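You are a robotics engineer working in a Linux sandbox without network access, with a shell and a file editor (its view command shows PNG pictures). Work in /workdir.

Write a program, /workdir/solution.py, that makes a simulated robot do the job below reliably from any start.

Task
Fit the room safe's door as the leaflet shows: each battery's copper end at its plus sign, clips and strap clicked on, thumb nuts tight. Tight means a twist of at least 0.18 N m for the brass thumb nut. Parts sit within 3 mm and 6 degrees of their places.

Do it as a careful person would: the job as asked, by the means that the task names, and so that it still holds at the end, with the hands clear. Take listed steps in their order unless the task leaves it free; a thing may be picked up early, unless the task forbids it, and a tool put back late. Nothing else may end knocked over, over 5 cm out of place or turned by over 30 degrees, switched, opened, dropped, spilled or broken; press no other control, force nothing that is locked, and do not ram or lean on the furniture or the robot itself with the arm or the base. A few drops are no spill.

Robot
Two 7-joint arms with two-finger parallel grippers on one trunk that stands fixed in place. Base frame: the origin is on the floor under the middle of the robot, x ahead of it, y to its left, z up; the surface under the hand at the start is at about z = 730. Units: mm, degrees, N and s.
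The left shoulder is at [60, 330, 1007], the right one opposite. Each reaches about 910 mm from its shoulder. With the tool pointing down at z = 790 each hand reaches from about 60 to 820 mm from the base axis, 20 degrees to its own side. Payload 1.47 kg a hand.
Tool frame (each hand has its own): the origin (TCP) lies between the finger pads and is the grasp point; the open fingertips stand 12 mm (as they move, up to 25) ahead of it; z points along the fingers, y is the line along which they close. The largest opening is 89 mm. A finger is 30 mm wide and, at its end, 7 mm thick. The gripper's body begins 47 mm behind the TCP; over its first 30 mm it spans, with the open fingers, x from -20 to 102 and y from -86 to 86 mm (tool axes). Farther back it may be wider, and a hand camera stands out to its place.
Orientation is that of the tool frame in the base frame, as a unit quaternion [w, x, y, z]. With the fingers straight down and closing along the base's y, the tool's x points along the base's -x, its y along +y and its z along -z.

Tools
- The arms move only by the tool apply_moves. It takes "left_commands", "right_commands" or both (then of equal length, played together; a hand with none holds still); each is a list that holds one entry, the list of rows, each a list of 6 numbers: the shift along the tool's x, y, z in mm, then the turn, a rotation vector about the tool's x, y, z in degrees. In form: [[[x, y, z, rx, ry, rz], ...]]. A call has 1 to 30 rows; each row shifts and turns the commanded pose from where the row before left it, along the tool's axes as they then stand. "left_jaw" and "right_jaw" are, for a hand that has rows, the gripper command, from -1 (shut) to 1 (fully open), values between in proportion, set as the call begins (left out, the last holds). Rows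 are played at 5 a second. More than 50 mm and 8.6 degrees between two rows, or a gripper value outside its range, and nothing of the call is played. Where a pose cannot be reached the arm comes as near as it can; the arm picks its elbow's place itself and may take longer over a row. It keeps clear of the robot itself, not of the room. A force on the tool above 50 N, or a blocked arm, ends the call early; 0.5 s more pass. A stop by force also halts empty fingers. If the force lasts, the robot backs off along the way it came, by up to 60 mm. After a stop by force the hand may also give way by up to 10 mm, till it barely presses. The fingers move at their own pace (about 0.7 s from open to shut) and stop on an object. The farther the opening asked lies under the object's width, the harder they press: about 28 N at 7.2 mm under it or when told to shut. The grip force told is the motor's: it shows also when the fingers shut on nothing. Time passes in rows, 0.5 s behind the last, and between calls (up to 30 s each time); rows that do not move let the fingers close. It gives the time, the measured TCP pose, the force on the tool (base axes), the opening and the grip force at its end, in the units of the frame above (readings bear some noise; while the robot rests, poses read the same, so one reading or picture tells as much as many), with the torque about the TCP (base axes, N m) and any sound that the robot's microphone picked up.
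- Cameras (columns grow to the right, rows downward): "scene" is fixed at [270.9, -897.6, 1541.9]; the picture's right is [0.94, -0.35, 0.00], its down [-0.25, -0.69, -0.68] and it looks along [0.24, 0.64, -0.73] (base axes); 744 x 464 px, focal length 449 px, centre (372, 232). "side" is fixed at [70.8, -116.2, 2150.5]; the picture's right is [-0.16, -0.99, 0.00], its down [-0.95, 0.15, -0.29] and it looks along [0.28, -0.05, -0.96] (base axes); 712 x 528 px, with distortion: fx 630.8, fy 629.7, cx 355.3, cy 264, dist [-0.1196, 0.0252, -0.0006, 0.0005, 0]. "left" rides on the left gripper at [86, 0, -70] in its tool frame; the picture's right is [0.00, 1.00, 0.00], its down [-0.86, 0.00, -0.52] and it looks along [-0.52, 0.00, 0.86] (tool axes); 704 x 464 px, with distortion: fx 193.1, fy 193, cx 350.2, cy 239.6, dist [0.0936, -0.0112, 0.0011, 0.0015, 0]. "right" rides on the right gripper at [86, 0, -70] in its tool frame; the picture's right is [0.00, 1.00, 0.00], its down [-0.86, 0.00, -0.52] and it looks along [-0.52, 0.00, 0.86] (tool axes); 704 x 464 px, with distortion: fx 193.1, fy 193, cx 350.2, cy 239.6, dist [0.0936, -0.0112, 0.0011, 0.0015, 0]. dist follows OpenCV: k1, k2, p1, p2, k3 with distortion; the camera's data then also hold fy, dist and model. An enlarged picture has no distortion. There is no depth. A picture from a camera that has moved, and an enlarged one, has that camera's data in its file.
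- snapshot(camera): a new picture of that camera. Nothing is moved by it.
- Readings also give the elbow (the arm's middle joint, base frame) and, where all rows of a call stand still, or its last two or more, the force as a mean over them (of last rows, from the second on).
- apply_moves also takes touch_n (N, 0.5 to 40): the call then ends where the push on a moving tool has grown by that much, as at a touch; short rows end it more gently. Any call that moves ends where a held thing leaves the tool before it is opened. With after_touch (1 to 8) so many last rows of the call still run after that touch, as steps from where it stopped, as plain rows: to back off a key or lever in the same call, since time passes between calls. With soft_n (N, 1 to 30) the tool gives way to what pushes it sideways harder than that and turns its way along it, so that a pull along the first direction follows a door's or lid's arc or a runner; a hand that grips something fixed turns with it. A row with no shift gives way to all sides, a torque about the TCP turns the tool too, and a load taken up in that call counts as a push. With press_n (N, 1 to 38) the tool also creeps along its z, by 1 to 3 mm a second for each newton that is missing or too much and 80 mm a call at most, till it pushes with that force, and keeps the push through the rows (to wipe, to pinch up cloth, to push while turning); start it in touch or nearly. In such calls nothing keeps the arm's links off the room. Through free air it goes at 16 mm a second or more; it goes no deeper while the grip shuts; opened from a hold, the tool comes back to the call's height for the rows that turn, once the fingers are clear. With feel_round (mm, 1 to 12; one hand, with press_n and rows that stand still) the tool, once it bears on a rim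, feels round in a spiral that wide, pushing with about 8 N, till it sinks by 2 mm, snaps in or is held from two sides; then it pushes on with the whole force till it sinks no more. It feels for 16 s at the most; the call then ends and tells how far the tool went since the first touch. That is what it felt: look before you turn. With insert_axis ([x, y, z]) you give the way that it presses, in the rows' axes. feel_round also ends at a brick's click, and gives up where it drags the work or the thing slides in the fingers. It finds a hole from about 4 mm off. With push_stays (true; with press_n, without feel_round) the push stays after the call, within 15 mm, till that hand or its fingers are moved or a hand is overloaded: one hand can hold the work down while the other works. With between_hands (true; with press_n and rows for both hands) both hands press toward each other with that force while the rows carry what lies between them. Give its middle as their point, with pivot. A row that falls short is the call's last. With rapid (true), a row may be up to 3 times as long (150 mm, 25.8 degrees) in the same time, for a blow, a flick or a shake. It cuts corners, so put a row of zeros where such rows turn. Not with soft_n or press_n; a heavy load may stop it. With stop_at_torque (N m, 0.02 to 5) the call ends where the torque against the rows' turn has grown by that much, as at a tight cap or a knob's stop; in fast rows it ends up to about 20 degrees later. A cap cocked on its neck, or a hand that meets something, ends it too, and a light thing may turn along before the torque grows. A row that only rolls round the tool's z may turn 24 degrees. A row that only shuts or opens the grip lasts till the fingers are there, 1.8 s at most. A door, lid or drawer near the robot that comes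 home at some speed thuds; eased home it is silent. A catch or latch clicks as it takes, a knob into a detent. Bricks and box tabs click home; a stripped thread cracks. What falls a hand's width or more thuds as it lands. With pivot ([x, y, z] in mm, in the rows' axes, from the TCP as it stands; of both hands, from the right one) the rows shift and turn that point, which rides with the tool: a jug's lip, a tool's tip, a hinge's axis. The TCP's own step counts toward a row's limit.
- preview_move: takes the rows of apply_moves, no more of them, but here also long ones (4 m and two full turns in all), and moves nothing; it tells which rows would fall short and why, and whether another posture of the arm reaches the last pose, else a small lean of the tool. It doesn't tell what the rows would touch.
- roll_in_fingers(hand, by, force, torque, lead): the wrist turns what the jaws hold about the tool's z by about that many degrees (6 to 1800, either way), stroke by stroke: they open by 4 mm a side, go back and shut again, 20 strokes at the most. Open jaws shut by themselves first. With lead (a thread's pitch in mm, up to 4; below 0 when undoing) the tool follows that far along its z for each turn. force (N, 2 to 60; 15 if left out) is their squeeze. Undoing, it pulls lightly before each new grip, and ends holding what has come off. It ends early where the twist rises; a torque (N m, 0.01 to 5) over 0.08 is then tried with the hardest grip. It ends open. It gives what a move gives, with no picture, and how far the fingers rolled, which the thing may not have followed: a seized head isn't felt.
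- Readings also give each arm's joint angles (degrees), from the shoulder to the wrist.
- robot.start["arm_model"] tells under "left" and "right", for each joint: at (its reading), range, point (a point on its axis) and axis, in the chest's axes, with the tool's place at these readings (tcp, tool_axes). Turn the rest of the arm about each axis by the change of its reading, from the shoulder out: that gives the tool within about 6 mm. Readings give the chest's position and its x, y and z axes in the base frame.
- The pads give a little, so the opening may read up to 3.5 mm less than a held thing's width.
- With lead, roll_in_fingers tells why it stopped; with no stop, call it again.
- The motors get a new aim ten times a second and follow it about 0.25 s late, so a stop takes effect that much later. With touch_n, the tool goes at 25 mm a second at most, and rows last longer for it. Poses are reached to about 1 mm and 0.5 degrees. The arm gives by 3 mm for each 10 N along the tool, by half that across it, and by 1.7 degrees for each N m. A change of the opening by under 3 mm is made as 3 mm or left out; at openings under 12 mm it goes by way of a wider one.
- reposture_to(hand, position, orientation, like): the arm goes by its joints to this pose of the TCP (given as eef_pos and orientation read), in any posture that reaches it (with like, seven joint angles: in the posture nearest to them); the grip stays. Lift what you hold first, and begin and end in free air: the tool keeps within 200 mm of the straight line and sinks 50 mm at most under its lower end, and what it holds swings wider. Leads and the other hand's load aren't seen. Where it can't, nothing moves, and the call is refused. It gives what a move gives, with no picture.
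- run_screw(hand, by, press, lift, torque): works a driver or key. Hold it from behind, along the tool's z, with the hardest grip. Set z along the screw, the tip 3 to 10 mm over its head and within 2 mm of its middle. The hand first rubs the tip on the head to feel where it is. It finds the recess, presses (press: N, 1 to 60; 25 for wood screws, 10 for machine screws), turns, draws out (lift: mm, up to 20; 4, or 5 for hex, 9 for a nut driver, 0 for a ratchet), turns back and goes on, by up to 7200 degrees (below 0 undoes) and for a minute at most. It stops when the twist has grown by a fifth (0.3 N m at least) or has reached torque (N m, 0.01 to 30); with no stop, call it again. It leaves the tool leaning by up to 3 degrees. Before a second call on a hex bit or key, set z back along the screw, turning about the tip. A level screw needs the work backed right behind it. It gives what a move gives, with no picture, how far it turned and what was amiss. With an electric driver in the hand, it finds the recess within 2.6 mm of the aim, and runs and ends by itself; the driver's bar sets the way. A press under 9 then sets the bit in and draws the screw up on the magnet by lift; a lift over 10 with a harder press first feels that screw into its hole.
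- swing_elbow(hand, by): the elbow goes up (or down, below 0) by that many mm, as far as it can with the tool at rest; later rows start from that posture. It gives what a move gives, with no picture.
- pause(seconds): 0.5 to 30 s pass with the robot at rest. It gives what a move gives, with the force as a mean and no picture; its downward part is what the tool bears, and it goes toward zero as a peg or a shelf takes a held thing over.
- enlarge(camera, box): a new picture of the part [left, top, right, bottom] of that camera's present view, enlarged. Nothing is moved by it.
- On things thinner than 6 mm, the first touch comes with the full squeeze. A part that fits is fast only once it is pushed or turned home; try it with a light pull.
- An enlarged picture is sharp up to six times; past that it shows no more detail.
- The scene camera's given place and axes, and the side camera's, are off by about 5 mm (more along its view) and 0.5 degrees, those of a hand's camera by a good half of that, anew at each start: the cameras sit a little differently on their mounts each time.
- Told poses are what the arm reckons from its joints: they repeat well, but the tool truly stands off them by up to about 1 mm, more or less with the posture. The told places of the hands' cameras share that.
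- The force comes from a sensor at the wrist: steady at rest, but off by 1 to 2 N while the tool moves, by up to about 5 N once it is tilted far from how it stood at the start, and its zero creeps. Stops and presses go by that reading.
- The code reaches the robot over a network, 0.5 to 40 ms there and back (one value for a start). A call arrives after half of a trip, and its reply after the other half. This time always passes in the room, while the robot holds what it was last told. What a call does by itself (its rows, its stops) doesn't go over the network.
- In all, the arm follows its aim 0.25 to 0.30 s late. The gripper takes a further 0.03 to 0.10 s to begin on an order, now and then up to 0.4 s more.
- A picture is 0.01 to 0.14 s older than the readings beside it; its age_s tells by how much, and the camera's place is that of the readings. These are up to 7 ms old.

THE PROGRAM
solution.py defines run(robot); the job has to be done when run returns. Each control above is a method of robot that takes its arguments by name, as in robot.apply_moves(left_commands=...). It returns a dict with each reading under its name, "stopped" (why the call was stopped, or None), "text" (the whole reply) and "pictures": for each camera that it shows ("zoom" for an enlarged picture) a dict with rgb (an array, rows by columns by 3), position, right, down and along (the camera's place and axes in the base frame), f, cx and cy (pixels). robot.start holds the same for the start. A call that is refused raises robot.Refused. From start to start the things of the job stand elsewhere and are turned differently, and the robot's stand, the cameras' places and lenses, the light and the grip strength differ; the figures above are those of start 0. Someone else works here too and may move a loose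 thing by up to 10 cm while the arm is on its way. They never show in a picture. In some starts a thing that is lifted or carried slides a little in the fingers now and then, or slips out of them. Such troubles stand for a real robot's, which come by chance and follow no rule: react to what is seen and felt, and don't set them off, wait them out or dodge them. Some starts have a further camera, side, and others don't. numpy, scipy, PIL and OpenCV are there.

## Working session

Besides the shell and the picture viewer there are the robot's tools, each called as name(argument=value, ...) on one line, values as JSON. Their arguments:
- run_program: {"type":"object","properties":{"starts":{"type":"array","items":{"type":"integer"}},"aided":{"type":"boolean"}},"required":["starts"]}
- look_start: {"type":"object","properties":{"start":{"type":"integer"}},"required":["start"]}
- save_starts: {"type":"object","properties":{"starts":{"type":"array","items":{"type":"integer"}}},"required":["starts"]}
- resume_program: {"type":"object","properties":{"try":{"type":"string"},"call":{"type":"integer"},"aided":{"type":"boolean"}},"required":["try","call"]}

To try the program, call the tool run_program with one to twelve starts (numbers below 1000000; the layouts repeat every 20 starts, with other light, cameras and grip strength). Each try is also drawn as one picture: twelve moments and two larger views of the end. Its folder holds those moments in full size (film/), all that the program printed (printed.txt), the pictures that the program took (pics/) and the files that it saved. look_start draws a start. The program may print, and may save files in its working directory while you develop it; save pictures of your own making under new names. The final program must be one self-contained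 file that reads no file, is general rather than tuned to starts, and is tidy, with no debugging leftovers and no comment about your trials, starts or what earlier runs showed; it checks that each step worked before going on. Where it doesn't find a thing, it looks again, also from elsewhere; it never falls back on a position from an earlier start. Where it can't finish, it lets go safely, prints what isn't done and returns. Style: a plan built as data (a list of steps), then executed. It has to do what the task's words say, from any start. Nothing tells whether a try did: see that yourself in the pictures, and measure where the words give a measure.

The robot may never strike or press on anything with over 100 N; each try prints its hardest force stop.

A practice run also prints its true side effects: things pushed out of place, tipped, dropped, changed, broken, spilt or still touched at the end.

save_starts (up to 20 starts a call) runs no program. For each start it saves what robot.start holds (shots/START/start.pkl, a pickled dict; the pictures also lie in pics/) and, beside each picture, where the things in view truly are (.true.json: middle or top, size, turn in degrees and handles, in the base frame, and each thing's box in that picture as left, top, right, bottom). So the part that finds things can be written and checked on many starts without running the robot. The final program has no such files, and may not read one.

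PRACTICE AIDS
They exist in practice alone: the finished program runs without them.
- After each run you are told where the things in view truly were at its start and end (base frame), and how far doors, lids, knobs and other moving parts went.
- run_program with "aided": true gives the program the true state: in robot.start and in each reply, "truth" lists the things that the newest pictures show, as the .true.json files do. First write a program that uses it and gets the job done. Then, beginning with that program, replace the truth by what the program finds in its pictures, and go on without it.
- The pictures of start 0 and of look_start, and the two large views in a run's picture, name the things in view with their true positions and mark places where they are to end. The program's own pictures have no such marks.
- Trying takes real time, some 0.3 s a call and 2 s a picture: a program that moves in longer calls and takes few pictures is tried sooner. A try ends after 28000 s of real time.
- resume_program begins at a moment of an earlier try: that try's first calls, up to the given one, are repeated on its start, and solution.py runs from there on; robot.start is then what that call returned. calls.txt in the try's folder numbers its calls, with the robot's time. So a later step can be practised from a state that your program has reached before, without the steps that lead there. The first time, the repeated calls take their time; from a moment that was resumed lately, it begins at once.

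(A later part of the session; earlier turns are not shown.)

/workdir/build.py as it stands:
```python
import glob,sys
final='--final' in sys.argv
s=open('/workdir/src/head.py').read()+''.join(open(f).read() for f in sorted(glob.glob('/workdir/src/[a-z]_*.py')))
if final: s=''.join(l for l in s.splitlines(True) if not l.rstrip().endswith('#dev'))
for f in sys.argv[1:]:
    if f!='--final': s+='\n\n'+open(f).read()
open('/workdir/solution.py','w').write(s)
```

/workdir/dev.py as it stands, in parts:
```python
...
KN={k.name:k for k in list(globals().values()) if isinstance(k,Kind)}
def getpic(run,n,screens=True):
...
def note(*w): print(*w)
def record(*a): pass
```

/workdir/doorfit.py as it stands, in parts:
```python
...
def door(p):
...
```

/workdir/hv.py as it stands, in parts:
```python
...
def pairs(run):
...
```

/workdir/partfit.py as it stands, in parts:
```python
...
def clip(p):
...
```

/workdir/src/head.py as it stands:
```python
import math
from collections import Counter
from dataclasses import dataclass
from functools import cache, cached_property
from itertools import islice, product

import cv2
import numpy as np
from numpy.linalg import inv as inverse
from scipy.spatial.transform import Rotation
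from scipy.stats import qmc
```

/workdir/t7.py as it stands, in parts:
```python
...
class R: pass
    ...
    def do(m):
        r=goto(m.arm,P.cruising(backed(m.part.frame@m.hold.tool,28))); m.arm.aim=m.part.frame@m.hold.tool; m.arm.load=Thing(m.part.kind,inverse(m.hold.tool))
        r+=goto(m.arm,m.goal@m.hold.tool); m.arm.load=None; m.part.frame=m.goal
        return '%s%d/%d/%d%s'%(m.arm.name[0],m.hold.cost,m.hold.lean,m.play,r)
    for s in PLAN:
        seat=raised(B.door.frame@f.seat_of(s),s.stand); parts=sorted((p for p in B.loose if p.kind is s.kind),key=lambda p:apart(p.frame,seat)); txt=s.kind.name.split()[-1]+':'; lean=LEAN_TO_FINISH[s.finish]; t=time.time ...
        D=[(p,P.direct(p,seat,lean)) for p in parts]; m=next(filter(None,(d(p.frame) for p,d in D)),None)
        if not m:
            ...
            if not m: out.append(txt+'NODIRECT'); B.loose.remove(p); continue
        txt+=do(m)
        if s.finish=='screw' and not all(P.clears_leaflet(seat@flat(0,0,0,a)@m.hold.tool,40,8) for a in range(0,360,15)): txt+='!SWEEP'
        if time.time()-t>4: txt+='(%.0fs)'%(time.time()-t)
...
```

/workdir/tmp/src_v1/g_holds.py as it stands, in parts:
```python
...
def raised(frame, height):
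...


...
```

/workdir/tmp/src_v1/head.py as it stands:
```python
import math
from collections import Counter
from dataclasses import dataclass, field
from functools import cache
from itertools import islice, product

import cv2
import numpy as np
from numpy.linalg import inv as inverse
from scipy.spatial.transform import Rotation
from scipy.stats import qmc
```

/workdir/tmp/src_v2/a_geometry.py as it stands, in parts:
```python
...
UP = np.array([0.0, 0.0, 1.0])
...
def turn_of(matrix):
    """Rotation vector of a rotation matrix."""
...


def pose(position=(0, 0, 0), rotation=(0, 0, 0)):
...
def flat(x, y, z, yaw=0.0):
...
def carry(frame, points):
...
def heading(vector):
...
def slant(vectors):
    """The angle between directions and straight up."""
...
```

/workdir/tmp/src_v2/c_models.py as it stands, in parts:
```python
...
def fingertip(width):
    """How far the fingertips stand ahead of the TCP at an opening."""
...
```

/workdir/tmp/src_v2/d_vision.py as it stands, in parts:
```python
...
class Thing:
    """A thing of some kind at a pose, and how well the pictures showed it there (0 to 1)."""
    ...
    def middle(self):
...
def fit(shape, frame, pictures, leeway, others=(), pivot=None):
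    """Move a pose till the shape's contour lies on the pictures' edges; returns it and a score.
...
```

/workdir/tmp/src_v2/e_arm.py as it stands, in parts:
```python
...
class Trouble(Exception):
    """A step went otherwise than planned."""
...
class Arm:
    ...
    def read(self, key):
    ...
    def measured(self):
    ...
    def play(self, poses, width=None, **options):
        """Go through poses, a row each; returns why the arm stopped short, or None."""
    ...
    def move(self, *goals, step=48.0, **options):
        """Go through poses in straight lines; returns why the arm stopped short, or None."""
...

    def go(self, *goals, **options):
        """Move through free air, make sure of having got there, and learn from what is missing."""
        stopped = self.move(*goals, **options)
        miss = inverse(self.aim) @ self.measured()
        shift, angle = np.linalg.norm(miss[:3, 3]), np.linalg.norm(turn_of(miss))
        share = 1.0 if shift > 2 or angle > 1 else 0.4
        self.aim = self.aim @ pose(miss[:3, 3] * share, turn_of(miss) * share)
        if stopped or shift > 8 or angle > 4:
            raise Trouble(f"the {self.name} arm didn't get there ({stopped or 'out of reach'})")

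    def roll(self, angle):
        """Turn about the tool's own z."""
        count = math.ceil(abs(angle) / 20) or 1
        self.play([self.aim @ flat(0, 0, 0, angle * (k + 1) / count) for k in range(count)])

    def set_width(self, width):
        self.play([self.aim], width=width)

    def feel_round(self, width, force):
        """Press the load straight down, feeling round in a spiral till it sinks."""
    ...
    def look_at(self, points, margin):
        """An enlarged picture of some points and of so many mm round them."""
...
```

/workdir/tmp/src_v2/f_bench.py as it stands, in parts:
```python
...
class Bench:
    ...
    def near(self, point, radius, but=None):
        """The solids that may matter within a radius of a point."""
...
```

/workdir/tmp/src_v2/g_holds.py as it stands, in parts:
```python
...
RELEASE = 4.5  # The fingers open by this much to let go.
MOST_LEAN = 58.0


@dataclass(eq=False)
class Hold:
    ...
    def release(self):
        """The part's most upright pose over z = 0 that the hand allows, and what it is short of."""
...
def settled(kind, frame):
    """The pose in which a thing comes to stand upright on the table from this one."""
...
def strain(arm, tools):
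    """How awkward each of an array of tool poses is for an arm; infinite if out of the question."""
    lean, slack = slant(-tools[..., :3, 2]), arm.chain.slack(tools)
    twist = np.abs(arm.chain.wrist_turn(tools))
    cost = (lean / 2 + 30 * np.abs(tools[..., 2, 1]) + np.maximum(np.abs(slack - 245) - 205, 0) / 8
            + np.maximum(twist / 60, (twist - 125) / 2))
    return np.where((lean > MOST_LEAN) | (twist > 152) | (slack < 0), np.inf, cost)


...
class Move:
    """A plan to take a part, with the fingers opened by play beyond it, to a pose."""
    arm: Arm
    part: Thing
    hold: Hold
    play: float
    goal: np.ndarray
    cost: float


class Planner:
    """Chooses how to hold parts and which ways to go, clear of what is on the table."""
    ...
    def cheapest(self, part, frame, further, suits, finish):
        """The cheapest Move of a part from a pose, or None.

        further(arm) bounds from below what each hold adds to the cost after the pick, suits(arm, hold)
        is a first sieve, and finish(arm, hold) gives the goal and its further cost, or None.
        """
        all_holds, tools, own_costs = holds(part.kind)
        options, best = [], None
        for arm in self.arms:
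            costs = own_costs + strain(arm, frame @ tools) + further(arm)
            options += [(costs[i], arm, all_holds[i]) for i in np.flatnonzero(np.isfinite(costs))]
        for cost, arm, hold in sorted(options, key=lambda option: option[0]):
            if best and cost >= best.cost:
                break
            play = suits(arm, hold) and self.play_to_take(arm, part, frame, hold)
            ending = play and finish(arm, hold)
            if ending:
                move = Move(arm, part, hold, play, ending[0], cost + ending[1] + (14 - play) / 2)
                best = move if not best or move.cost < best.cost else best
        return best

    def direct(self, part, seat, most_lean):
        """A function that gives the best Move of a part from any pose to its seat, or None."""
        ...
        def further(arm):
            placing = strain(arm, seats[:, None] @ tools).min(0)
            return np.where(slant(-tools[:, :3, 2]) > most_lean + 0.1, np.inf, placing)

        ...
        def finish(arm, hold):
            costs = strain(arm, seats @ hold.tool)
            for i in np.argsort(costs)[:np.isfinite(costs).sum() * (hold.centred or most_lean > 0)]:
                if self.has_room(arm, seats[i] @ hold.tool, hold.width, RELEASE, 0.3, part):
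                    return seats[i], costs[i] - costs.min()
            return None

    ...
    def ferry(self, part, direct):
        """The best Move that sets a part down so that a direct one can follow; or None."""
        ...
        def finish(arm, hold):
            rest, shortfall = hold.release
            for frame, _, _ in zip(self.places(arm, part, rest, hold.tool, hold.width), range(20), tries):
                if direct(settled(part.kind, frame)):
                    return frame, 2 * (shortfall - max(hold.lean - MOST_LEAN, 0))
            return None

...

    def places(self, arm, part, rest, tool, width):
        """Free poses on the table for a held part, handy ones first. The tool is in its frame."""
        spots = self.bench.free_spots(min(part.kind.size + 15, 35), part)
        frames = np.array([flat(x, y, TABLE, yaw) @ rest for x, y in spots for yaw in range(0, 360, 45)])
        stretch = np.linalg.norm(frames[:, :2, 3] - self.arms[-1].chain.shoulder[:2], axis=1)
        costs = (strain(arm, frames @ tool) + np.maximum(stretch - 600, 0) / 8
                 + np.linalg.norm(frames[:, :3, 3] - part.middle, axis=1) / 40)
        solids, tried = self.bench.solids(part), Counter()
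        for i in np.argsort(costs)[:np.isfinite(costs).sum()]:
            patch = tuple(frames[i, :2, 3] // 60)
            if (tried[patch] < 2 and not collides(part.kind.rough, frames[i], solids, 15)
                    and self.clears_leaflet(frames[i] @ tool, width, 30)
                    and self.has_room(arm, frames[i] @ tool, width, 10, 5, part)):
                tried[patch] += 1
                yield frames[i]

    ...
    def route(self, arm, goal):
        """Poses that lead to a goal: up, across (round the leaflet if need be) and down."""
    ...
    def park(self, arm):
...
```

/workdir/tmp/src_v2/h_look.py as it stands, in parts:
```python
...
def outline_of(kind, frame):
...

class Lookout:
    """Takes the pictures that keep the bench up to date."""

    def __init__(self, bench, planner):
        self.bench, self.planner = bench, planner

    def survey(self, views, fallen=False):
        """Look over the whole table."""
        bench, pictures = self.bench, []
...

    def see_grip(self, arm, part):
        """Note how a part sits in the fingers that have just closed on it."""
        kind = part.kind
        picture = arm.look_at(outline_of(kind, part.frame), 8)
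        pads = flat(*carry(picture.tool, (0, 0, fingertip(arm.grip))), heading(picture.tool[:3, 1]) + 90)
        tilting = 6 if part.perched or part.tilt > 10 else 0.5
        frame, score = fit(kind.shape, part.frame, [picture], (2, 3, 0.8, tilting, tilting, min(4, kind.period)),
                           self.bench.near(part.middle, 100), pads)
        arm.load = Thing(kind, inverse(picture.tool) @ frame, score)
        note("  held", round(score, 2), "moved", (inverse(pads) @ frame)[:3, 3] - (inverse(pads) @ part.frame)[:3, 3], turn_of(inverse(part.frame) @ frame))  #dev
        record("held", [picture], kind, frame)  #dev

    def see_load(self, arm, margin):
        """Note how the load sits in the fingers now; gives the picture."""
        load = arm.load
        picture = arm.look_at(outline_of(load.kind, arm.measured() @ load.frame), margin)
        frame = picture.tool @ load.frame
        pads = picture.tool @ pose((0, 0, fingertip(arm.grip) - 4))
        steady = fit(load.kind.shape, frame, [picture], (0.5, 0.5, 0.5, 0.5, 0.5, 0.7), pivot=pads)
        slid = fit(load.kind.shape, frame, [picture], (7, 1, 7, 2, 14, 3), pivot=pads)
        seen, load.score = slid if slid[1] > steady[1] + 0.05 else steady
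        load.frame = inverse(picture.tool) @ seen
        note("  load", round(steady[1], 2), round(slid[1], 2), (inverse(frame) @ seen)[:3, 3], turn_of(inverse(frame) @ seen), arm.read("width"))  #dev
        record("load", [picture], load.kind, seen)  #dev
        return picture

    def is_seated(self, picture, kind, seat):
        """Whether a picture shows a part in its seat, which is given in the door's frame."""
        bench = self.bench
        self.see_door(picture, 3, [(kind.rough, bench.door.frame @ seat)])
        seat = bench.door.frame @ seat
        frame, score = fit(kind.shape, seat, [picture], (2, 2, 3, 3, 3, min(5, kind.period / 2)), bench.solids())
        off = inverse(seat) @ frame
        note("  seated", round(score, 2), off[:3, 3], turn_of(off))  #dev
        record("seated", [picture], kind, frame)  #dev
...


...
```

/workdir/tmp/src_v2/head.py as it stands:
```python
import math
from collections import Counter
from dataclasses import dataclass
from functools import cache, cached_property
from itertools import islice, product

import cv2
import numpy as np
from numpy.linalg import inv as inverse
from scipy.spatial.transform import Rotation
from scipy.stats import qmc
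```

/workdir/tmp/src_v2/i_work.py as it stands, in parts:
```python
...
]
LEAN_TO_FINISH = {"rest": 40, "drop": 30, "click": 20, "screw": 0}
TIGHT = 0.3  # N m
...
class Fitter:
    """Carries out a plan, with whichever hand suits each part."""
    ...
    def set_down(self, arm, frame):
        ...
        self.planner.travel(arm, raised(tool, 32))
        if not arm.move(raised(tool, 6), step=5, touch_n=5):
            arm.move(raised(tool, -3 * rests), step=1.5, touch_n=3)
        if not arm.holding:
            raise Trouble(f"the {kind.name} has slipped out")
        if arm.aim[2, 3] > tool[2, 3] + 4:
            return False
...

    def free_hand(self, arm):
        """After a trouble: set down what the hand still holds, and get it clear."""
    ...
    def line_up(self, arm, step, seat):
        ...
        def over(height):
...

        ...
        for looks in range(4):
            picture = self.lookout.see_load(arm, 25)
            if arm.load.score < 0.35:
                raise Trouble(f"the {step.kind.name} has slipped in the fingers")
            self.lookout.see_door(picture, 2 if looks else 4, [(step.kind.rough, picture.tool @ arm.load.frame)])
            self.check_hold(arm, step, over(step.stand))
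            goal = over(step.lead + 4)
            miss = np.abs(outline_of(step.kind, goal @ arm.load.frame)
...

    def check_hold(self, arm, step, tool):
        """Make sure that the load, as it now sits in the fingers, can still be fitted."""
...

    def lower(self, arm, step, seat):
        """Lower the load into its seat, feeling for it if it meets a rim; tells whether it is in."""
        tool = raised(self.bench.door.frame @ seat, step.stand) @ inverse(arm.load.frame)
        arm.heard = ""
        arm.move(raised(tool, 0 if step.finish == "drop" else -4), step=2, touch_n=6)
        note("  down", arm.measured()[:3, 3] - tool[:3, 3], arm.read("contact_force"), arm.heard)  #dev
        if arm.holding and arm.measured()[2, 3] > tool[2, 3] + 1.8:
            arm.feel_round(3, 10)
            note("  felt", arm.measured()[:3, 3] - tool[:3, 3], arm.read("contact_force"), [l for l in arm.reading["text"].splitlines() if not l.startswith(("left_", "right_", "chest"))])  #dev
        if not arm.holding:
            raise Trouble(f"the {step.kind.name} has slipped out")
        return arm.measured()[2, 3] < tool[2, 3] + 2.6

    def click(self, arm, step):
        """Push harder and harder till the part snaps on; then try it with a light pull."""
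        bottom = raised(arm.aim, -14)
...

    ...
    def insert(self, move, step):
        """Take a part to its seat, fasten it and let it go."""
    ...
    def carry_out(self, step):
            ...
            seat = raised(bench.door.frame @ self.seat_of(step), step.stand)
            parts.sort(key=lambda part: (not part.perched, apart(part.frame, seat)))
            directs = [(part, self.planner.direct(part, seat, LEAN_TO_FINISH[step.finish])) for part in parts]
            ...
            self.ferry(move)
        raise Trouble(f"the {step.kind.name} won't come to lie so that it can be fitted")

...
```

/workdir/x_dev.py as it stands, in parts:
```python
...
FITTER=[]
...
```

```bash
cd /workdir && export OMP_NUM_THREADS=1 OPENBLAS_NUM_THREADS=1 && cat > t4.py <<'E'
from hv import *
rows=[]
for run in sorted(glob.glob('runs/%s_start*'%sys.argv[1])):
    for gi,g in enumerate(pairs(run)):
        k=KN[g[0]['kind']]; p0=getpic(run,g[0]['n']); H=inverse(p0.tool)@g[0]['frame']
        for e in g[1:]:
            p=getpic(run,e['n']); F=p.tool@H; pads=flat(*carry(p.tool, (0, 0, fingertip(p.w)-3)), heading(p.tool[:3, 1]) + 90)
            r=[fit(k.shape,F,[p],l,pivot=pads) for l in ((0.3,0.3,0.3,0.3,0.3,0.5),(0.5,0.3,7,0.3,0.5,min(6,k.period)),(7,1,7,2,14,3))]
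            d=[inverse(pads)@x[0]@inverse(F)@pads for x in r]
            rows.append((r[1][1]-r[0][1],r[2][1]-max(r[0][1],r[1][1]),f"{run[5:]}:{gi} {k.name} p{e['n']} {r[0][1]:.2f} {r[1][1]:.2f} {r[2][1]:.2f} {d[1][:3,3]} {turn_of(d[1])} | {d[2][:3,3]} {turn_of(d[2])}"))
for r in sorted(rows)[::-1][:22]: print('%.2f'%r[0],r[2])
print()
for r in sorted(rows,key=lambda r:-r[1])[:10]: print('%.2f'%r[1],r[2])
E
python t4.py 015
```

```text
0.68 015_start11:13 battery p81 0.20 0.88 0.89 [ 0.05 -0.04 -2.2 ] [-0.   -0.   -0.24] | [ 0.44 -0.13 -1.79] [-0.19 -0.13 -0.07]
0.55 015_start11:13 battery p82 0.35 0.90 0.91 [ 0.   -0.02 -2.45] [-0.01  0.   -0.48] | [ 0.01 -0.05 -2.44] [-0.3   0.09 -0.2 ]
0.39 015_start11:6 motor p46 0.28 0.67 0.76 [ 0.17  0.08 -3.22] [-0.    0.1   0.08] | [-0.02  0.39 -3.5 ] [-0.    0.97 -0.33]
0.37 015_start11:6 motor p45 0.26 0.63 0.66 [ 0.05 -0.02 -3.32] [0.   0.06 0.06] | [-0.44 -0.04 -3.91] [-0.02  1.35  0.1 ]
0.30 015_start11:8 large gear p56 0.33 0.63 0.62 [-0.02 -0.04  0.06] [-0.01  0.02  3.79] | [-0.06 -0.02  0.02] [0.02 0.21 3.68]
0.29 015_start11:8 large gear p57 0.33 0.62 0.62 [-0.02 -0.04  0.04] [-0.01  0.02  3.8 ] | [-0.04 -0.02  0.02] [-0.03  0.24  3.71]
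0.25 015_start13:15 strap p95 0.50 0.75 0.93 [-0.15  0.05 -3.52] [0.   0.04 0.09] | [ 0.1  -0.15  0.47] [-0.03  6.24  0.41]
0.23 015_start11:11 battery p71 0.61 0.84 0.86 [-0.07 -0.03 -1.05] [0.01 0.   1.01] | [-0.58 -0.1  -1.58] [0.25 0.02 0.74]
0.22 015_start13:16 strap p101 0.70 0.92 0.93 [-0.03 -0.06  1.28] [ 0.    0.05 -0.03] | [-0.22 -0.08  0.96] [ 0.04  0.34 -0.03]
0.21 015_start13:15 strap p96 0.49 0.70 0.88 [-0.13  0.09 -3.4 ] [0.   0.03 0.02] | [ 0.52 -0.1   3.75] [-0.02 10.18  0.35]
0.20 015_start13:15 strap p97 0.53 0.73 0.89 [-0.1   0.07 -2.72] [0.   0.02 0.1 ] | [ 0.75 -0.01  5.27] [ 0.03 11.17  0.24]
0.17 015_start11:11 battery p72 0.69 0.86 0.86 [ 0.02 -0.02 -0.7 ] [ 0.   -0.    0.62] | [ 0.57  0.04 -0.06] [ 0.44 -0.14  0.52]
0.14 015_start13:16 strap p100 0.62 0.77 0.69 [-0.07 -0.03  1.1 ] [ 0.    0.01 -0.07] | [3.41 0.06 1.77] [ 0.01  2.01 -0.26]
0.11 015_start0:18 strap p99 0.69 0.80 0.84 [0.19 0.21 0.63] [ 0.    0.01 -0.44] | [0.59 0.24 1.11] [-0.   -0.3  -0.46]
0.10 015_start13:15 strap p92 0.83 0.93 0.93 [ 0.09 -0.02  0.82] [-0.   -0.05  0.11] | [ 0.26 -0.01  3.18] [-0.02  2.49  0.09]
0.06 015_start13:15 strap p94 0.82 0.89 0.89 [-0.01 -0.01  1.05] [-0.    0.01  0.06] | [-0.   -0.02  1.03] [-0.01  0.07  0.06]
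0.06 015_start13:6 motor p49 0.46 0.52 0.70 [-0.07 -0.   -1.  ] [0.   0.04 0.11] | [-1.61  0.22 -2.74] [0.19 1.25 0.41]
0.06 015_start0:0 locking bar p16 0.43 0.49 0.63 [ 0.    0.21 -0.22] [-0.01  0.08  0.65] | [-2.64  0.38 -3.25] [-0.13  3.02  0.13]
0.06 015_start13:6 motor p50 0.53 0.58 0.66 [ 0.02  0.02 -1.  ] [0.   0.12 0.09] | [0.78 0.02 0.06] [ 0.15 -6.96  0.09]
0.06 015_start0:18 strap p98 0.51 0.56 0.55 [0.2  0.13 0.51] [-0.    0.04 -0.31] | [ 3.83 -0.04  2.74] [0.01 4.19 0.07]
0.05 015_start7:1 locking bar p21 0.53 0.58 0.68 [-0.04 -0.14 -0.59] [0.   0.05 0.13] | [-1.4  -0.39 -1.84] [-0.38  1.4   0.23]
0.05 015_start13:12 battery p80 0.76 0.81 0.83 [0.14 0.04 0.81] [ 0.01 -0.02 -0.12] | [0.61 0.12 1.69] [ 0.12  0.19 -0.1 ]

0.23 015_start0:7 motor p50 0.43 0.42 0.66 [-0.02  0.    0.02] [ 0.   -0.01 -0.22] | [-0.62 -0.02 -0.38] [ 0.15 -6.78 -0.24]
0.21 015_start0:6 motor p46 0.55 0.56 0.76 [-0.09 -0.02 -0.06] [-0.01 -0.07  0.15] | [-3.32  0.28 -2.84] [-0.04  0.83  0.49]
0.18 015_start13:15 strap p95 0.50 0.75 0.93 [-0.15  0.05 -3.52] [0.   0.04 0.09] | [ 0.1  -0.15  0.47] [-0.03  6.24  0.41]
0.18 015_start13:15 strap p96 0.49 0.70 0.88 [-0.13  0.09 -3.4 ] [0.   0.03 0.02] | [ 0.52 -0.1   3.75] [-0.02 10.18  0.35]
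0.18 015_start13:6 motor p49 0.46 0.52 0.70 [-0.07 -0.   -1.  ] [0.   0.04 0.11] | [-1.61  0.22 -2.74] [0.19 1.25 0.41]
0.16 015_start13:15 strap p97 0.53 0.73 0.89 [-0.1   0.07 -2.72] [0.   0.02 0.1 ] | [ 0.75 -0.01  5.27] [ 0.03 11.17  0.24]
0.14 015_start0:0 locking bar p16 0.43 0.49 0.63 [ 0.    0.21 -0.22] [-0.01  0.08  0.65] | [-2.64  0.38 -3.25] [-0.13  3.02  0.13]
0.13 015_start7:0 locking bar p17 0.50 0.50 0.63 [ 0.   -0.02 -0.09] [ 0.    0.03 -0.03] | [-2.46  0.28 -3.16] [0.1  3.01 0.39]
0.11 015_start7:0 locking bar p15 0.46 0.46 0.57 [ 0.01  0.   -0.13] [0.   0.   0.01] | [-0.83  0.69 -0.99] [-0.32  7.68 -0.39]
0.10 015_start0:1 locking bar p21 0.62 0.64 0.75 [-0.03 -0.05 -0.5 ] [0.01 0.05 0.39] | [-0.12 -0.05 -0.75] [0.26 2.38 0.26]
```

```bash
cd /workdir && export OMP_NUM_THREADS=1 OPENBLAS_NUM_THREADS=1 && python - <<'E'
import re
def sub(f,a,b):
    s=open(f).read(); assert a in s,(f,a); open(f,'w').write(s.replace(a,b))
def between(f,a,b,new):
    s=open(f).read(); i=s.index(a); j=s.index(b,i); open(f,'w').write(s[:i]+new+s[j:])
G='src/g_holds.py'; H='src/h_look.py'; W='src/i_work.py'; E='src/e_arm.py'
sub(G,"np.maximum(np.abs(slack - 245) - 205, 0) / 8","np.maximum(np.abs(slack - 255) - 195, 0) / 5")
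sub(G,'''    goal: np.ndarray
    cost: float
''','''    goal: np.ndarray
    cost: float
    to_seat: bool
''')
sub(G,"finish(arm, hold) gives the goal and its further cost, or None.","finish(arm, hold) gives the goal and what else it costs, or None.")
sub(G,"move = Move(arm, part, hold, play, ending[0], cost + ending[1] + (14 - play) / 2)","move = Move(arm, part, hold, play, ending[0], cost + ending[1] + (14 - play) / 2, suits is finish)")
sub(G,"placing = strain(arm, seats[:, None] @ tools).min(0)","placing = 2 * strain(arm, seats[:, None] @ tools).min(0)")
sub(G,"return seats[i], costs[i] - costs.min()","return seats[i], 2 * (costs[i] - costs.min())")
sub(G,'''                if direct(settled(part.kind, frame)):
                    return frame, 2 * (shortfall - max(hold.lean - MOST_LEAN, 0))
''','''                follows = direct(settled(part.kind, frame))
                if follows:
                    return frame, DETOUR + follows.cost + 2 * (shortfall - max(hold.lean - MOST_LEAN, 0))
''')
sub(G,"MOST_LEAN = 58.0\n","MOST_LEAN = 58.0\nDETOUR = 12.0  # The cost of setting a part down on its way.\n")
sub(G,'''    def places(self''','''    def choose(self, parts, seat, most_lean):
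        """The best next Move toward having one of some parts in a seat, or None."""
        directs = {part: self.direct(part, seat, most_lean) for part in parts}
        moves = [move for part in parts if (move := directs[part](part.frame))]
        if all(move.cost > 2 * DETOUR for move in moves):
            moves += [move for part in parts if (move := self.ferry(part, directs[part]))]
        return min(moves, key=lambda move: move.cost, default=None)

    def places(self''')
between(W,"            parts.sort(key","        raise Trouble(f\"the {step.kind.name} won't come",'''            move = self.planner.choose(parts, seat, LEAN_TO_FINISH[step.finish])
            if not move:
                self.last_seen = parts[0].middle
                bench.loose.remove(parts[0])
                raise Trouble(f"there is no way to take the {step.kind.name}")
            note(" direct" if move.to_seat else " ferry", move.arm.name, move.hold.width, round(move.hold.lean), move.play, round(move.cost, 1), move.goal[:3, 3], slant(move.goal[:3, 2]))  #dev
            if move.to_seat:
                return self.insert(move, step)
            self.ferry(move)
''')
sub(W,'"click": 20','"click": 10')
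between(H,"    def see_grip","    def is_seated",'''    def see_grip(self, arm, part):
        """Note how a part sits in the fingers that have just closed on it."""
        kind = part.kind
        picture = arm.look_at(outline_of(kind, part.frame), 8)
        pads = pad_frame(picture.tool, arm.grip)
        tilting = 6 if part.perched or part.tilt > 10 else 0.5
        frame, score = fit(kind.shape, part.frame, [picture], (1, 3, 0.8, tilting, tilting, min(4, kind.period)),
                           self.bench.near(part.middle, 100), pads)
        note("  held", round(score, 2), "moved", (inverse(pads) @ frame)[:3, 3] - (inverse(pads) @ part.frame)[:3, 3], turn_of(inverse(part.frame) @ frame))  #dev
        record("held", [picture], kind, frame)  #dev
        if score < 0.38:
            raise Trouble(f"the {kind.name} doesn't sit in the fingers as it should")
        arm.load = Thing(kind, inverse(picture.tool) @ frame, score)

    def see_load(self, arm, margin):
        """Note how the load sits now; gives the picture, and whether it still sits square."""
        load = arm.load
        picture = arm.look_at(outline_of(load.kind, arm.measured() @ load.frame), margin)
        frame = picture.tool @ load.frame
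        # The freer a fit, the better it has to be to count: it is steady, has sagged or has tilted.
        steady, sagged, tilted = (
            fit(load.kind.shape, frame, [picture], leeway, pivot=pad_frame(picture.tool, arm.grip))
            for leeway in ((0.3,) * 6, (0.5, 0.3, 7, 0.3, 0.5, min(6, load.kind.period)), (7, 1, 7, 2, 16, 3)))
        choice = np.argmax((steady[1], sagged[1] - 0.12, tilted[1] - 0.28))
        seen, score = ((frame, steady[1]), sagged, tilted)[choice]
        load.frame = inverse(picture.tool) @ seen
        note("  load", round(steady[1], 2), round(sagged[1], 2), round(tilted[1], 2), choice, (inverse(frame) @ seen)[:3, 3], turn_of(inverse(frame) @ seen), arm.read("width"))  #dev
        record("load", [picture], load.kind, seen)  #dev
        return picture, choice < 2 and score > 0.35

''')
sub(H,'''class Lookout:''','''def pad_frame(tool, width):
    """An upright frame between the fingertips, with its y along the line on which they close."""
    return flat(*carry(tool, (0, 0, fingertip(width) - 3)), heading(tool[:3, 1]) + 90)


class Lookout:''')
sub(W,'''            picture = self.lookout.see_load(arm, 25)
            if arm.load.score < 0.35:
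                raise Trouble(f"the {step.kind.name} has slipped in the fingers")
''','''            picture, square = self.lookout.see_load(arm, 25)
            if not square:
                raise Trouble(f"the {step.kind.name} has slid in the fingers")
''')
sub(W,"            self.check_hold(arm, step, over(step.stand))\n","")
between(W,"    def check_hold","    def lower","")
between(W,"    def lower","    def click",'''    def lower(self, arm, step, seat):
        """Lower the load into its seat, feeling for it if it meets a rim; tells whether it is in."""
        tool = raised(self.bench.door.frame @ seat, step.stand) @ inverse(arm.load.frame)
        inside = tool[2, 3] + np.clip(0.55 * (step.lead - step.stand), 1.8, 4.0)
        arm.heard = ""
        arm.move(raised(tool, 0 if step.finish == "drop" else -4), step=2, touch_n=6)
        note("  down", arm.measured()[:3, 3] - tool[:3, 3], arm.read("contact_force"), arm.heard)  #dev
        if arm.holding and arm.measured()[2, 3] > inside:
            arm.feel_round(3, 10)
            note("  felt", arm.measured()[:3, 3] - tool[:3, 3], arm.read("contact_force"), [l for l in arm.reading["text"].splitlines() if not l.startswith(("left", "right", "chest"))])  #dev
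        if not arm.holding:
            raise Trouble(f"the {step.kind.name} has slipped out")
        return arm.measured()[2, 3] < inside

''')
sub(W,"if arm.aim[2, 3] > tool[2, 3] + 4:","if arm.aim[2, 3] > tool[2, 3] + 8:")
sub(W,"if not arm.move(raised(tool, 6), step=5, touch_n=5):\n            arm.move(raised(tool, -3 * rests), step=1.5, touch_n=3)","if not arm.move(raised(tool, 8), step=5, touch_n=5):\n            arm.move(raised(tool, -5 * rests), step=1.5, touch_n=3)")
between(E,"    def go(","    def roll(",'''    def go(self, *goals, **options):
        """Move through free air, make sure of having got there, and learn from what is missing."""
        for way in (goals, goals[-1:]):
            stopped = self.move(*way, **options)
            miss = inverse(self.aim) @ self.measured()
            shift, angle = np.linalg.norm(miss[:3, 3]), np.linalg.norm(turn_of(miss))
            share = 1.0 if shift > 2 or angle > 1 else 0.4
            self.aim = self.aim @ pose(miss[:3, 3] * share, turn_of(miss) * share)
            if stopped:
                break
            if shift < 5 and angle < 3:
                return
            note("  missed", miss[:3, 3], turn_of(miss), self.reading["text"].replace("\\n", " | "))  #dev
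        raise Trouble(f"the {self.name} arm didn't get there ({stopped or 'out of reach'})")

''')
s=open('t7.py').read()
i=s.index("        D=[(p,P.direct"); j=s.index("        txt+=do(m)\n")
s=s[:i]+'''        m=P.choose(parts,seat,lean)
        if not m: out.append(txt+'NOFERRY%s%s'%(parts[0].middle[:2].round(),(inverse(B.leaflet.frame)@parts[0].frame)[:2,3].round())); B.loose.remove(parts[0]); continue
        for _ in range(3):
          if m and not m.to_seat:
            txt+='['+do(m)+'%s]'%(' SHORT%.0f'%m.hold.release[1] if m.hold.release[1] else ''); p=m.part; p.frame=settled(p.kind,p.frame); m=P.choose(parts,seat,lean)
        if not m or not m.to_seat: out.append(txt+'NODIRECT'); B.loose.remove(p); continue
'''+s[j:]
s=s.replace("'%s%d/%d/%d%s'%(m.arm.name[0],m.hold.cost,","'%s%d/%d/%d%s'%(m.arm.name[0],m.cost,")
open('t7.py','w').write(s)
E
(timeout 500 python t7.py 0 1 2 3 4 5 6 7 8 9 > tmp/t7a.txt 2>&1 & timeout 500 python t7.py 10 11 12 13 14 15 16 17 18 19 > tmp/t7b.txt 2>&1; wait); cat tmp/t7a.txt tmp/t7b.txt | sed -E 's/ [a-z]*:[lr][0-9]\/0\/(14|9)~*\b//g'
```

```text
0 10s yoke:r38/10/14~ board:r18/0/14 battery:[l25/0/9]r0/0/14 battery:[l26/0/14]r1/0/14 strap:[l14/0/14]r1/0/14~
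1 2s battery:l13/0/5~
2 1s yoke:r12/0/14~ battery:r13/0/9
3 1s~
4 2s motor:l18/0/14 battery:l31/10/14~~~
5 4s gear:r57/19/5~ board:r10/0/14 strap:[l13/0/14]r1/0/14 nut:r10/0/14
6 1s bar:r20/0/14
7 5s motor:r31/10/14~ battery:[l45/19/14 SHORT2]r1/0/14 nut:[r30/10/14~]r0/0/14~
8 1s battery:l16/0/14 battery:r17/0/14 battery:r18/0/9 battery:r14/0/14 strap:r16/0/14
9 1s bridge:r16/0/14~~
10 2s battery:l10/0/14 strap:l23/0/14~ bridge:r11/0/14~
11 4s board:r11/0/14 nut:[r46/10/14]r16/0/14
12 1s gear:r11/0/14 battery:l12/0/9 battery:r19/10/14
13 6s battery:[l21/0/14]r4/0/14 battery:[l58/29/14]r3/0/14 strap:[l16/0/14]r3/0/14~
14 3s battery:r22/10/14 nut:[r35/10/14]r0/0/14
15 3s board:[l38/10/14]l3/0/14 battery:[r44/10/14]r2/0/14
16 2s barrel:l15/10/14~ battery:l18/0/14~~
17 5s motor:[l14/0/14]r1/0/14 battery:[r41/0/14~]r3/0/14
18 2s battery:[l70/29/14~]r14/0/14~
19 28s gear:[l18/0/14]r0/0/14(27s)
```

```bash
cd /workdir && cat > x_drop.py <<'E'
import random
RNG=random.Random(); DROPPED=Counter(); TRUTH=[[]]
PDROP,PDOOR=0.5,0.4
_gbw=Planner.go_by_way
def gbw(self,arm,goal,**o):
    f=FITTER[0]; step=[s for s in f.plan if s not in f.bench.fitted][:1]
    if arm.load and step and not DROPPED[step[0]]:
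        DROPPED[step[0]]=1
        if RNG.random()<PDROP:
            way=self.route(arm,goal); poses=[t for a,b in zip([arm.aim,*way],way) for t in arm.between(a,b,36)]
            k=len(poses)-1 if RNG.random()<PDOOR else RNG.randrange(0,len(poses))
            if k: arm.play(poses[:k])
            print('DROP',arm.load.kind.name,'at',(inverse(f.bench.door.frame)@arm.aim@arm.load.frame)[:3,3])
            arm.play(poses[k:k+2],width=arm.grip+5); arm.set_width(arm.grip-10)
            raise Trouble('practice drop')
    _gbw(self,arm,goal,**o)
Planner.go_by_way=gbw
_find=Lookout.find
def find(self,kind,point):
    try: part=_find(self,kind,point); print('FOUND',kind.name,round(part.score,2),part.middle,'tilt',round(part.tilt),'door',(inverse(self.bench.door.frame)@pose(part.middle))[:3,3]); return part
    finally:
        nm={'clip':'guide clip','motor':'worm motor','battery':'double-a battery'}.get(kind.name,kind.name)
        t=FITTER[0].arms[0].robot.enlarge(camera='scene',box=[0,0,744,464]).get('truth') or []
        if isinstance(t,dict): t=t.get('things',[])
        print('TRUE',[(x['centre'],x.get('size')) for x in t if x['name']==nm])
Lookout.find=find
_work=Fitter.work
def work(self):
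    RNG.seed(int(sum(self.arms[0].read('eef_pos'))*10+self.arms[0].lens['f']*100))
    while True:
        left=_work(self)
        if not left: return left
        print('GIVE UP',left[0].name)
        try:
            for a in self.arms: self.free_hand(a)
        except Trouble as t: print(t)
        self.bench.fitted[left[0]]=Thing(left[0].kind,flat(3000,0,0)); self.last_seen=None
        self.bench.wanted[left[0].kind]-=0
        try:
            for a in self.arms: self.planner.park(a)
        except Trouble as t: print(t)
Fitter.work=work
E
python build.py x_dev.py x_drop.py
```

```text
(no output)
```

run_program(starts=[1,2,3,6], aided=true)

```text
start 1: the simulator could not run this start; take another

start 2: the simulator could not run this start; take another

start 3: the program ran to its end; ended at 3112 s after 1372 calls; force stops 0; side effects: none; picture: runs/016_start3/film.png
truly, at the start (base frame, mm): safe door middle [443.0, -259.0, 750.0], turned -90.0 degrees; locking bar middle [315.0, -515.0, 745.0], turned -64.0 degrees; locking bar middle [453.0, -740.0, 745.0], turned -70.0 degrees; yoke middle [444.0, -513.0, 738.0], turned 179.0 degrees; large gear middle [290.0, -128.0, 738.0], turned 75.0 degrees; small gear middle [573.0, -221.0, 738.0], turned 91.0 degrees; worm motor middle [292.0, -198.0, 740.0], turned -7.0 degrees; circuit board middle [392.0, 111.0, 739.0], turned -55.0 degrees; key barrel middle [395.0, -27.0, 743.0], turned -13.0 degrees; double-a battery middle [476.0, 9.0, 743.0], turned -92.0 degrees; double-a battery middle [509.0, 8.0, 743.0], turned -92.0 degrees; double-a battery middle [592.0, -78.0, 737.0], turned 63.0 degrees; double-a battery middle [645.0, 25.0, 737.0], turned -105.0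 degrees; gear bridge middle [623.0, -676.0, 738.0], turned 67.0 degrees; guide clip middle [292.0, -603.0, 737.0], turned 80.0 degrees; guide clip middle [354.0, -635.0, 737.0], turned 14.0 degrees
truly, at the end (base frame, mm): safe door middle [445.0, -256.0, 750.0], turned -91.0 degrees; locking bar middle [369.0, -418.0, 750.0], turned -85.0 degrees; locking bar middle [491.0, -376.0, 754.0], turned -91.0 degrees; yoke middle [443.0, -333.0, 760.0], turned -91.0 degrees; large gear middle [393.0, -226.0, 747.0], turned 56.0 degrees; small gear middle [441.0, -266.0, 745.0], turned 111.0 degrees; worm motor middle [451.0, -244.0, 747.0], turned -41.0 degrees; circuit board middle [309.0, -234.0, 739.0], turned -92.0 degrees; key barrel middle [508.0, -185.0, 745.0], turned -97.0 degrees; double-a battery middle [436.0, -150.0, 744.0], turned -91.0 degrees; double-a battery middle [414.0, -151.0, 744.0], turned 89.0 degrees; double-a battery middle [458.0, -152.0, 744.0], turned 89.0 degrees; double-a battery middle [480.0, -152.0, 744.0], turned -91.0 degrees; gear bridge middle [444.0, -280.0, 765.0], turned 89.0 degrees; guide clip middle [491.0, -385.0, 755.0], turned 89.0 degrees; guide clip middle [384.0, -565.0, 737.0], turned -56.0 degrees
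0.47  767.4 ] 0.0
  [p441]  see thumb nut 0.72 [-0.57  0.04  0.06] [-0. -0. -0.]
  grip 25.2 14 25.9 23.2 [0.2, -0.3, 0.1] [4.1, 23.8, -17.8, 125.7, 13.3, 32.1, 39.8]
  [p442]  held 0.8 moved [-0.05 -0.66  0.07] [-0.01  0.01  0.  ]
  [p443]  load 0.75 0.75 0.75 0 [ 0. -0.  0.] [ 0.  0. -0.] 25.1
  door 0.6 [ 0.36 -0.09  0.04] [0.   0.   0.01] 730.04
  line 15.25
  [p444]  load 0.73 0.73 0.74 0 [-0.  0.  0.] [ 0.  0. -0.] 25.1
  door 0.69 [-0.22 -0.05 -0.05] [-0.    0.01  0.02] 729.98
  line 0.88
  down [ 0.38 -0.13 -0.01] [-0.3, -0.9, -0.1] 
  roll None 1050.0 [373.5, -280.2, 792.7] [-8.2, -8.9, 18.4, 160.5, 6.0, 27.2, 155.4] 
  roll None 900.0 [373.1, -279.3, 790.7] [-11.6, -8.8, 22.6, 160.7, 5.8, 26.6, 156.8] 
  roll the twist at the wrist rose to the torque asked for 220.0 [373.8, -279.3, 790.2] [6.7, -8.0, 2.9, 160.9, -0.4, 25.9, -10.9] 
  [p445]  door 0.69 [-0.76 -0.66 -0.04] [ 0.   -0.02 -0.17] 729.94
  seated 0.69 [ 0.2  -0.24  0.8 ] [0.01 0.1  0.  ]
The safe's door is fitted.

start 6: the program ran to its end; ended at 2099 s after 898 calls; force stops 0; side effects: none; picture: runs/016_start6/film.png
truly, at the start (base frame, mm): safe door middle [393.0, -159.0, 750.0], turned -90.0 degrees; locking bar middle [238.0, -215.0, 745.0], turned 88.0 degrees; locking bar middle [547.0, -524.0, 745.0], turned -79.0 degrees; yoke middle [300.0, -428.0, 738.0], turned -163.0 degrees; large gear middle [247.0, -29.0, 738.0], turned 110.0 degrees; small gear middle [342.0, 118.0, 738.0], turned -16.0 degrees; worm motor middle [364.0, 239.0, 740.0], turned -171.0 degrees; circuit board middle [272.0, 248.0, 739.0], turned -115.0 degrees; key barrel middle [229.0, -114.0, 743.0], turned -126.0 degrees; double-a battery middle [259.0, 151.0, 737.0], turned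 -134.0 degrees; double-a battery middle [499.0, 51.0, 737.0], turned -7.0 degrees; double-a battery middle [635.0, 141.0, 737.0], turned 89.0 degrees; double-a battery middle [543.0, -1.0, 737.0], turned 55.0 degrees; gear bridge middle [395.0, -469.0, 738.0], turned 2.0 degrees; guide clip middle [326.0, -534.0, 737.0], turned -28.0 degrees; guide clip middle [353.0, -604.0, 737.0], turned 179.0 degrees
truly, at the end (base frame, mm): safe door middle [393.0, -159.0, 750.0], turned -90.0 degrees; locking bar middle [345.0, -278.0, 754.0], turned -90.0 degrees; locking bar middle [440.0, -277.0, 754.0], turned -90.0 degrees; yoke middle [393.0, -236.0, 765.0], turned -90.0 degrees; large gear middle [396.0, -185.0, 745.0], turned 73.0 degrees; small gear middle [345.0, -122.0, 743.0], turned -61.0 degrees; worm motor middle [426.0, -155.0, 745.0], turned -90.0 degrees; circuit board middle [255.0, -119.0, 739.0], turned -90.0 degrees; key barrel middle [465.0, -112.0, 748.0], turned -161.0 degrees; double-a battery middle [426.0, -54.0, 744.0], turned -90.0 degrees; double-a battery middle [360.0, -55.0, 744.0], turned 90.0 degrees; double-a battery middle [403.0, -54.0, 744.0], turned 90.0 degrees; double-a battery middle [382.0, -54.0, 744.0], turned -90.0 degrees; gear bridge middle [394.0, -184.0, 765.0], turned 90.0 degrees; guide clip middle [441.0, -287.0, 755.0], turned 90.0 degrees; guide clip middle [345.0, -287.0, 755.0], turned -90.0 degrees
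.84] 0.0
  [p258]  see thumb nut 0.69 [0.13 0.54 0.08] [ 0.    0.01 -0.  ]
  grip 25.2 14 24.0 22.0 [-0.4, 0.0, -0.2] [-4.7, 21.4, -5.4, 128.1, 3.7, 30.5, 17.2]
  [p259]  held 0.75 moved [ 0.22  0.22 -0.08] [0.02 0.01 0.  ]
  [p260]  load 0.76 0.76 0.76 0 [-0.  0.  0.] [0. 0. 0.] 24.0
  door 0.81 [-0.48  0.03  0.17] [-0.02 -0.   -0.05] 729.61
  line 16.0
  [p261]  load 0.78 0.78 0.78 0 [ 0. -0.  0.] [ 0. -0.  0.] 24.0
  door 0.87 [-0.01 -0.02 -0.01] [-0.01 -0.    0.01] 729.66
  line 0.55
  down [-0.06 -0.05 -0.57] [-0.2, -0.8, 0.1] 
  roll None 1100.0 [321.0, -184.3, 792.5] [-25.2, -21.0, 61.7, 161.9, 34.3, 32.9, 175.7] 
  roll None 900.0 [320.5, -183.8, 790.0] [-29.0, -21.4, 65.7, 161.1, 35.5, 34.0, 175.5] 
  roll the twist at the wrist rose to the torque asked for 182.0 [320.2, -184.1, 788.9] [2.4, -12.4, 30.1, 163.6, 11.9, 27.5, 19.3] 
  [p262]  door 0.87 [-0.09 -0.2  -0.14] [-0.02 -0.   -0.02] 729.53
  seated 0.74 [ 0.08 -0.15  0.33] [-0.    0.38  0.  ]
The safe's door is fitted.
```

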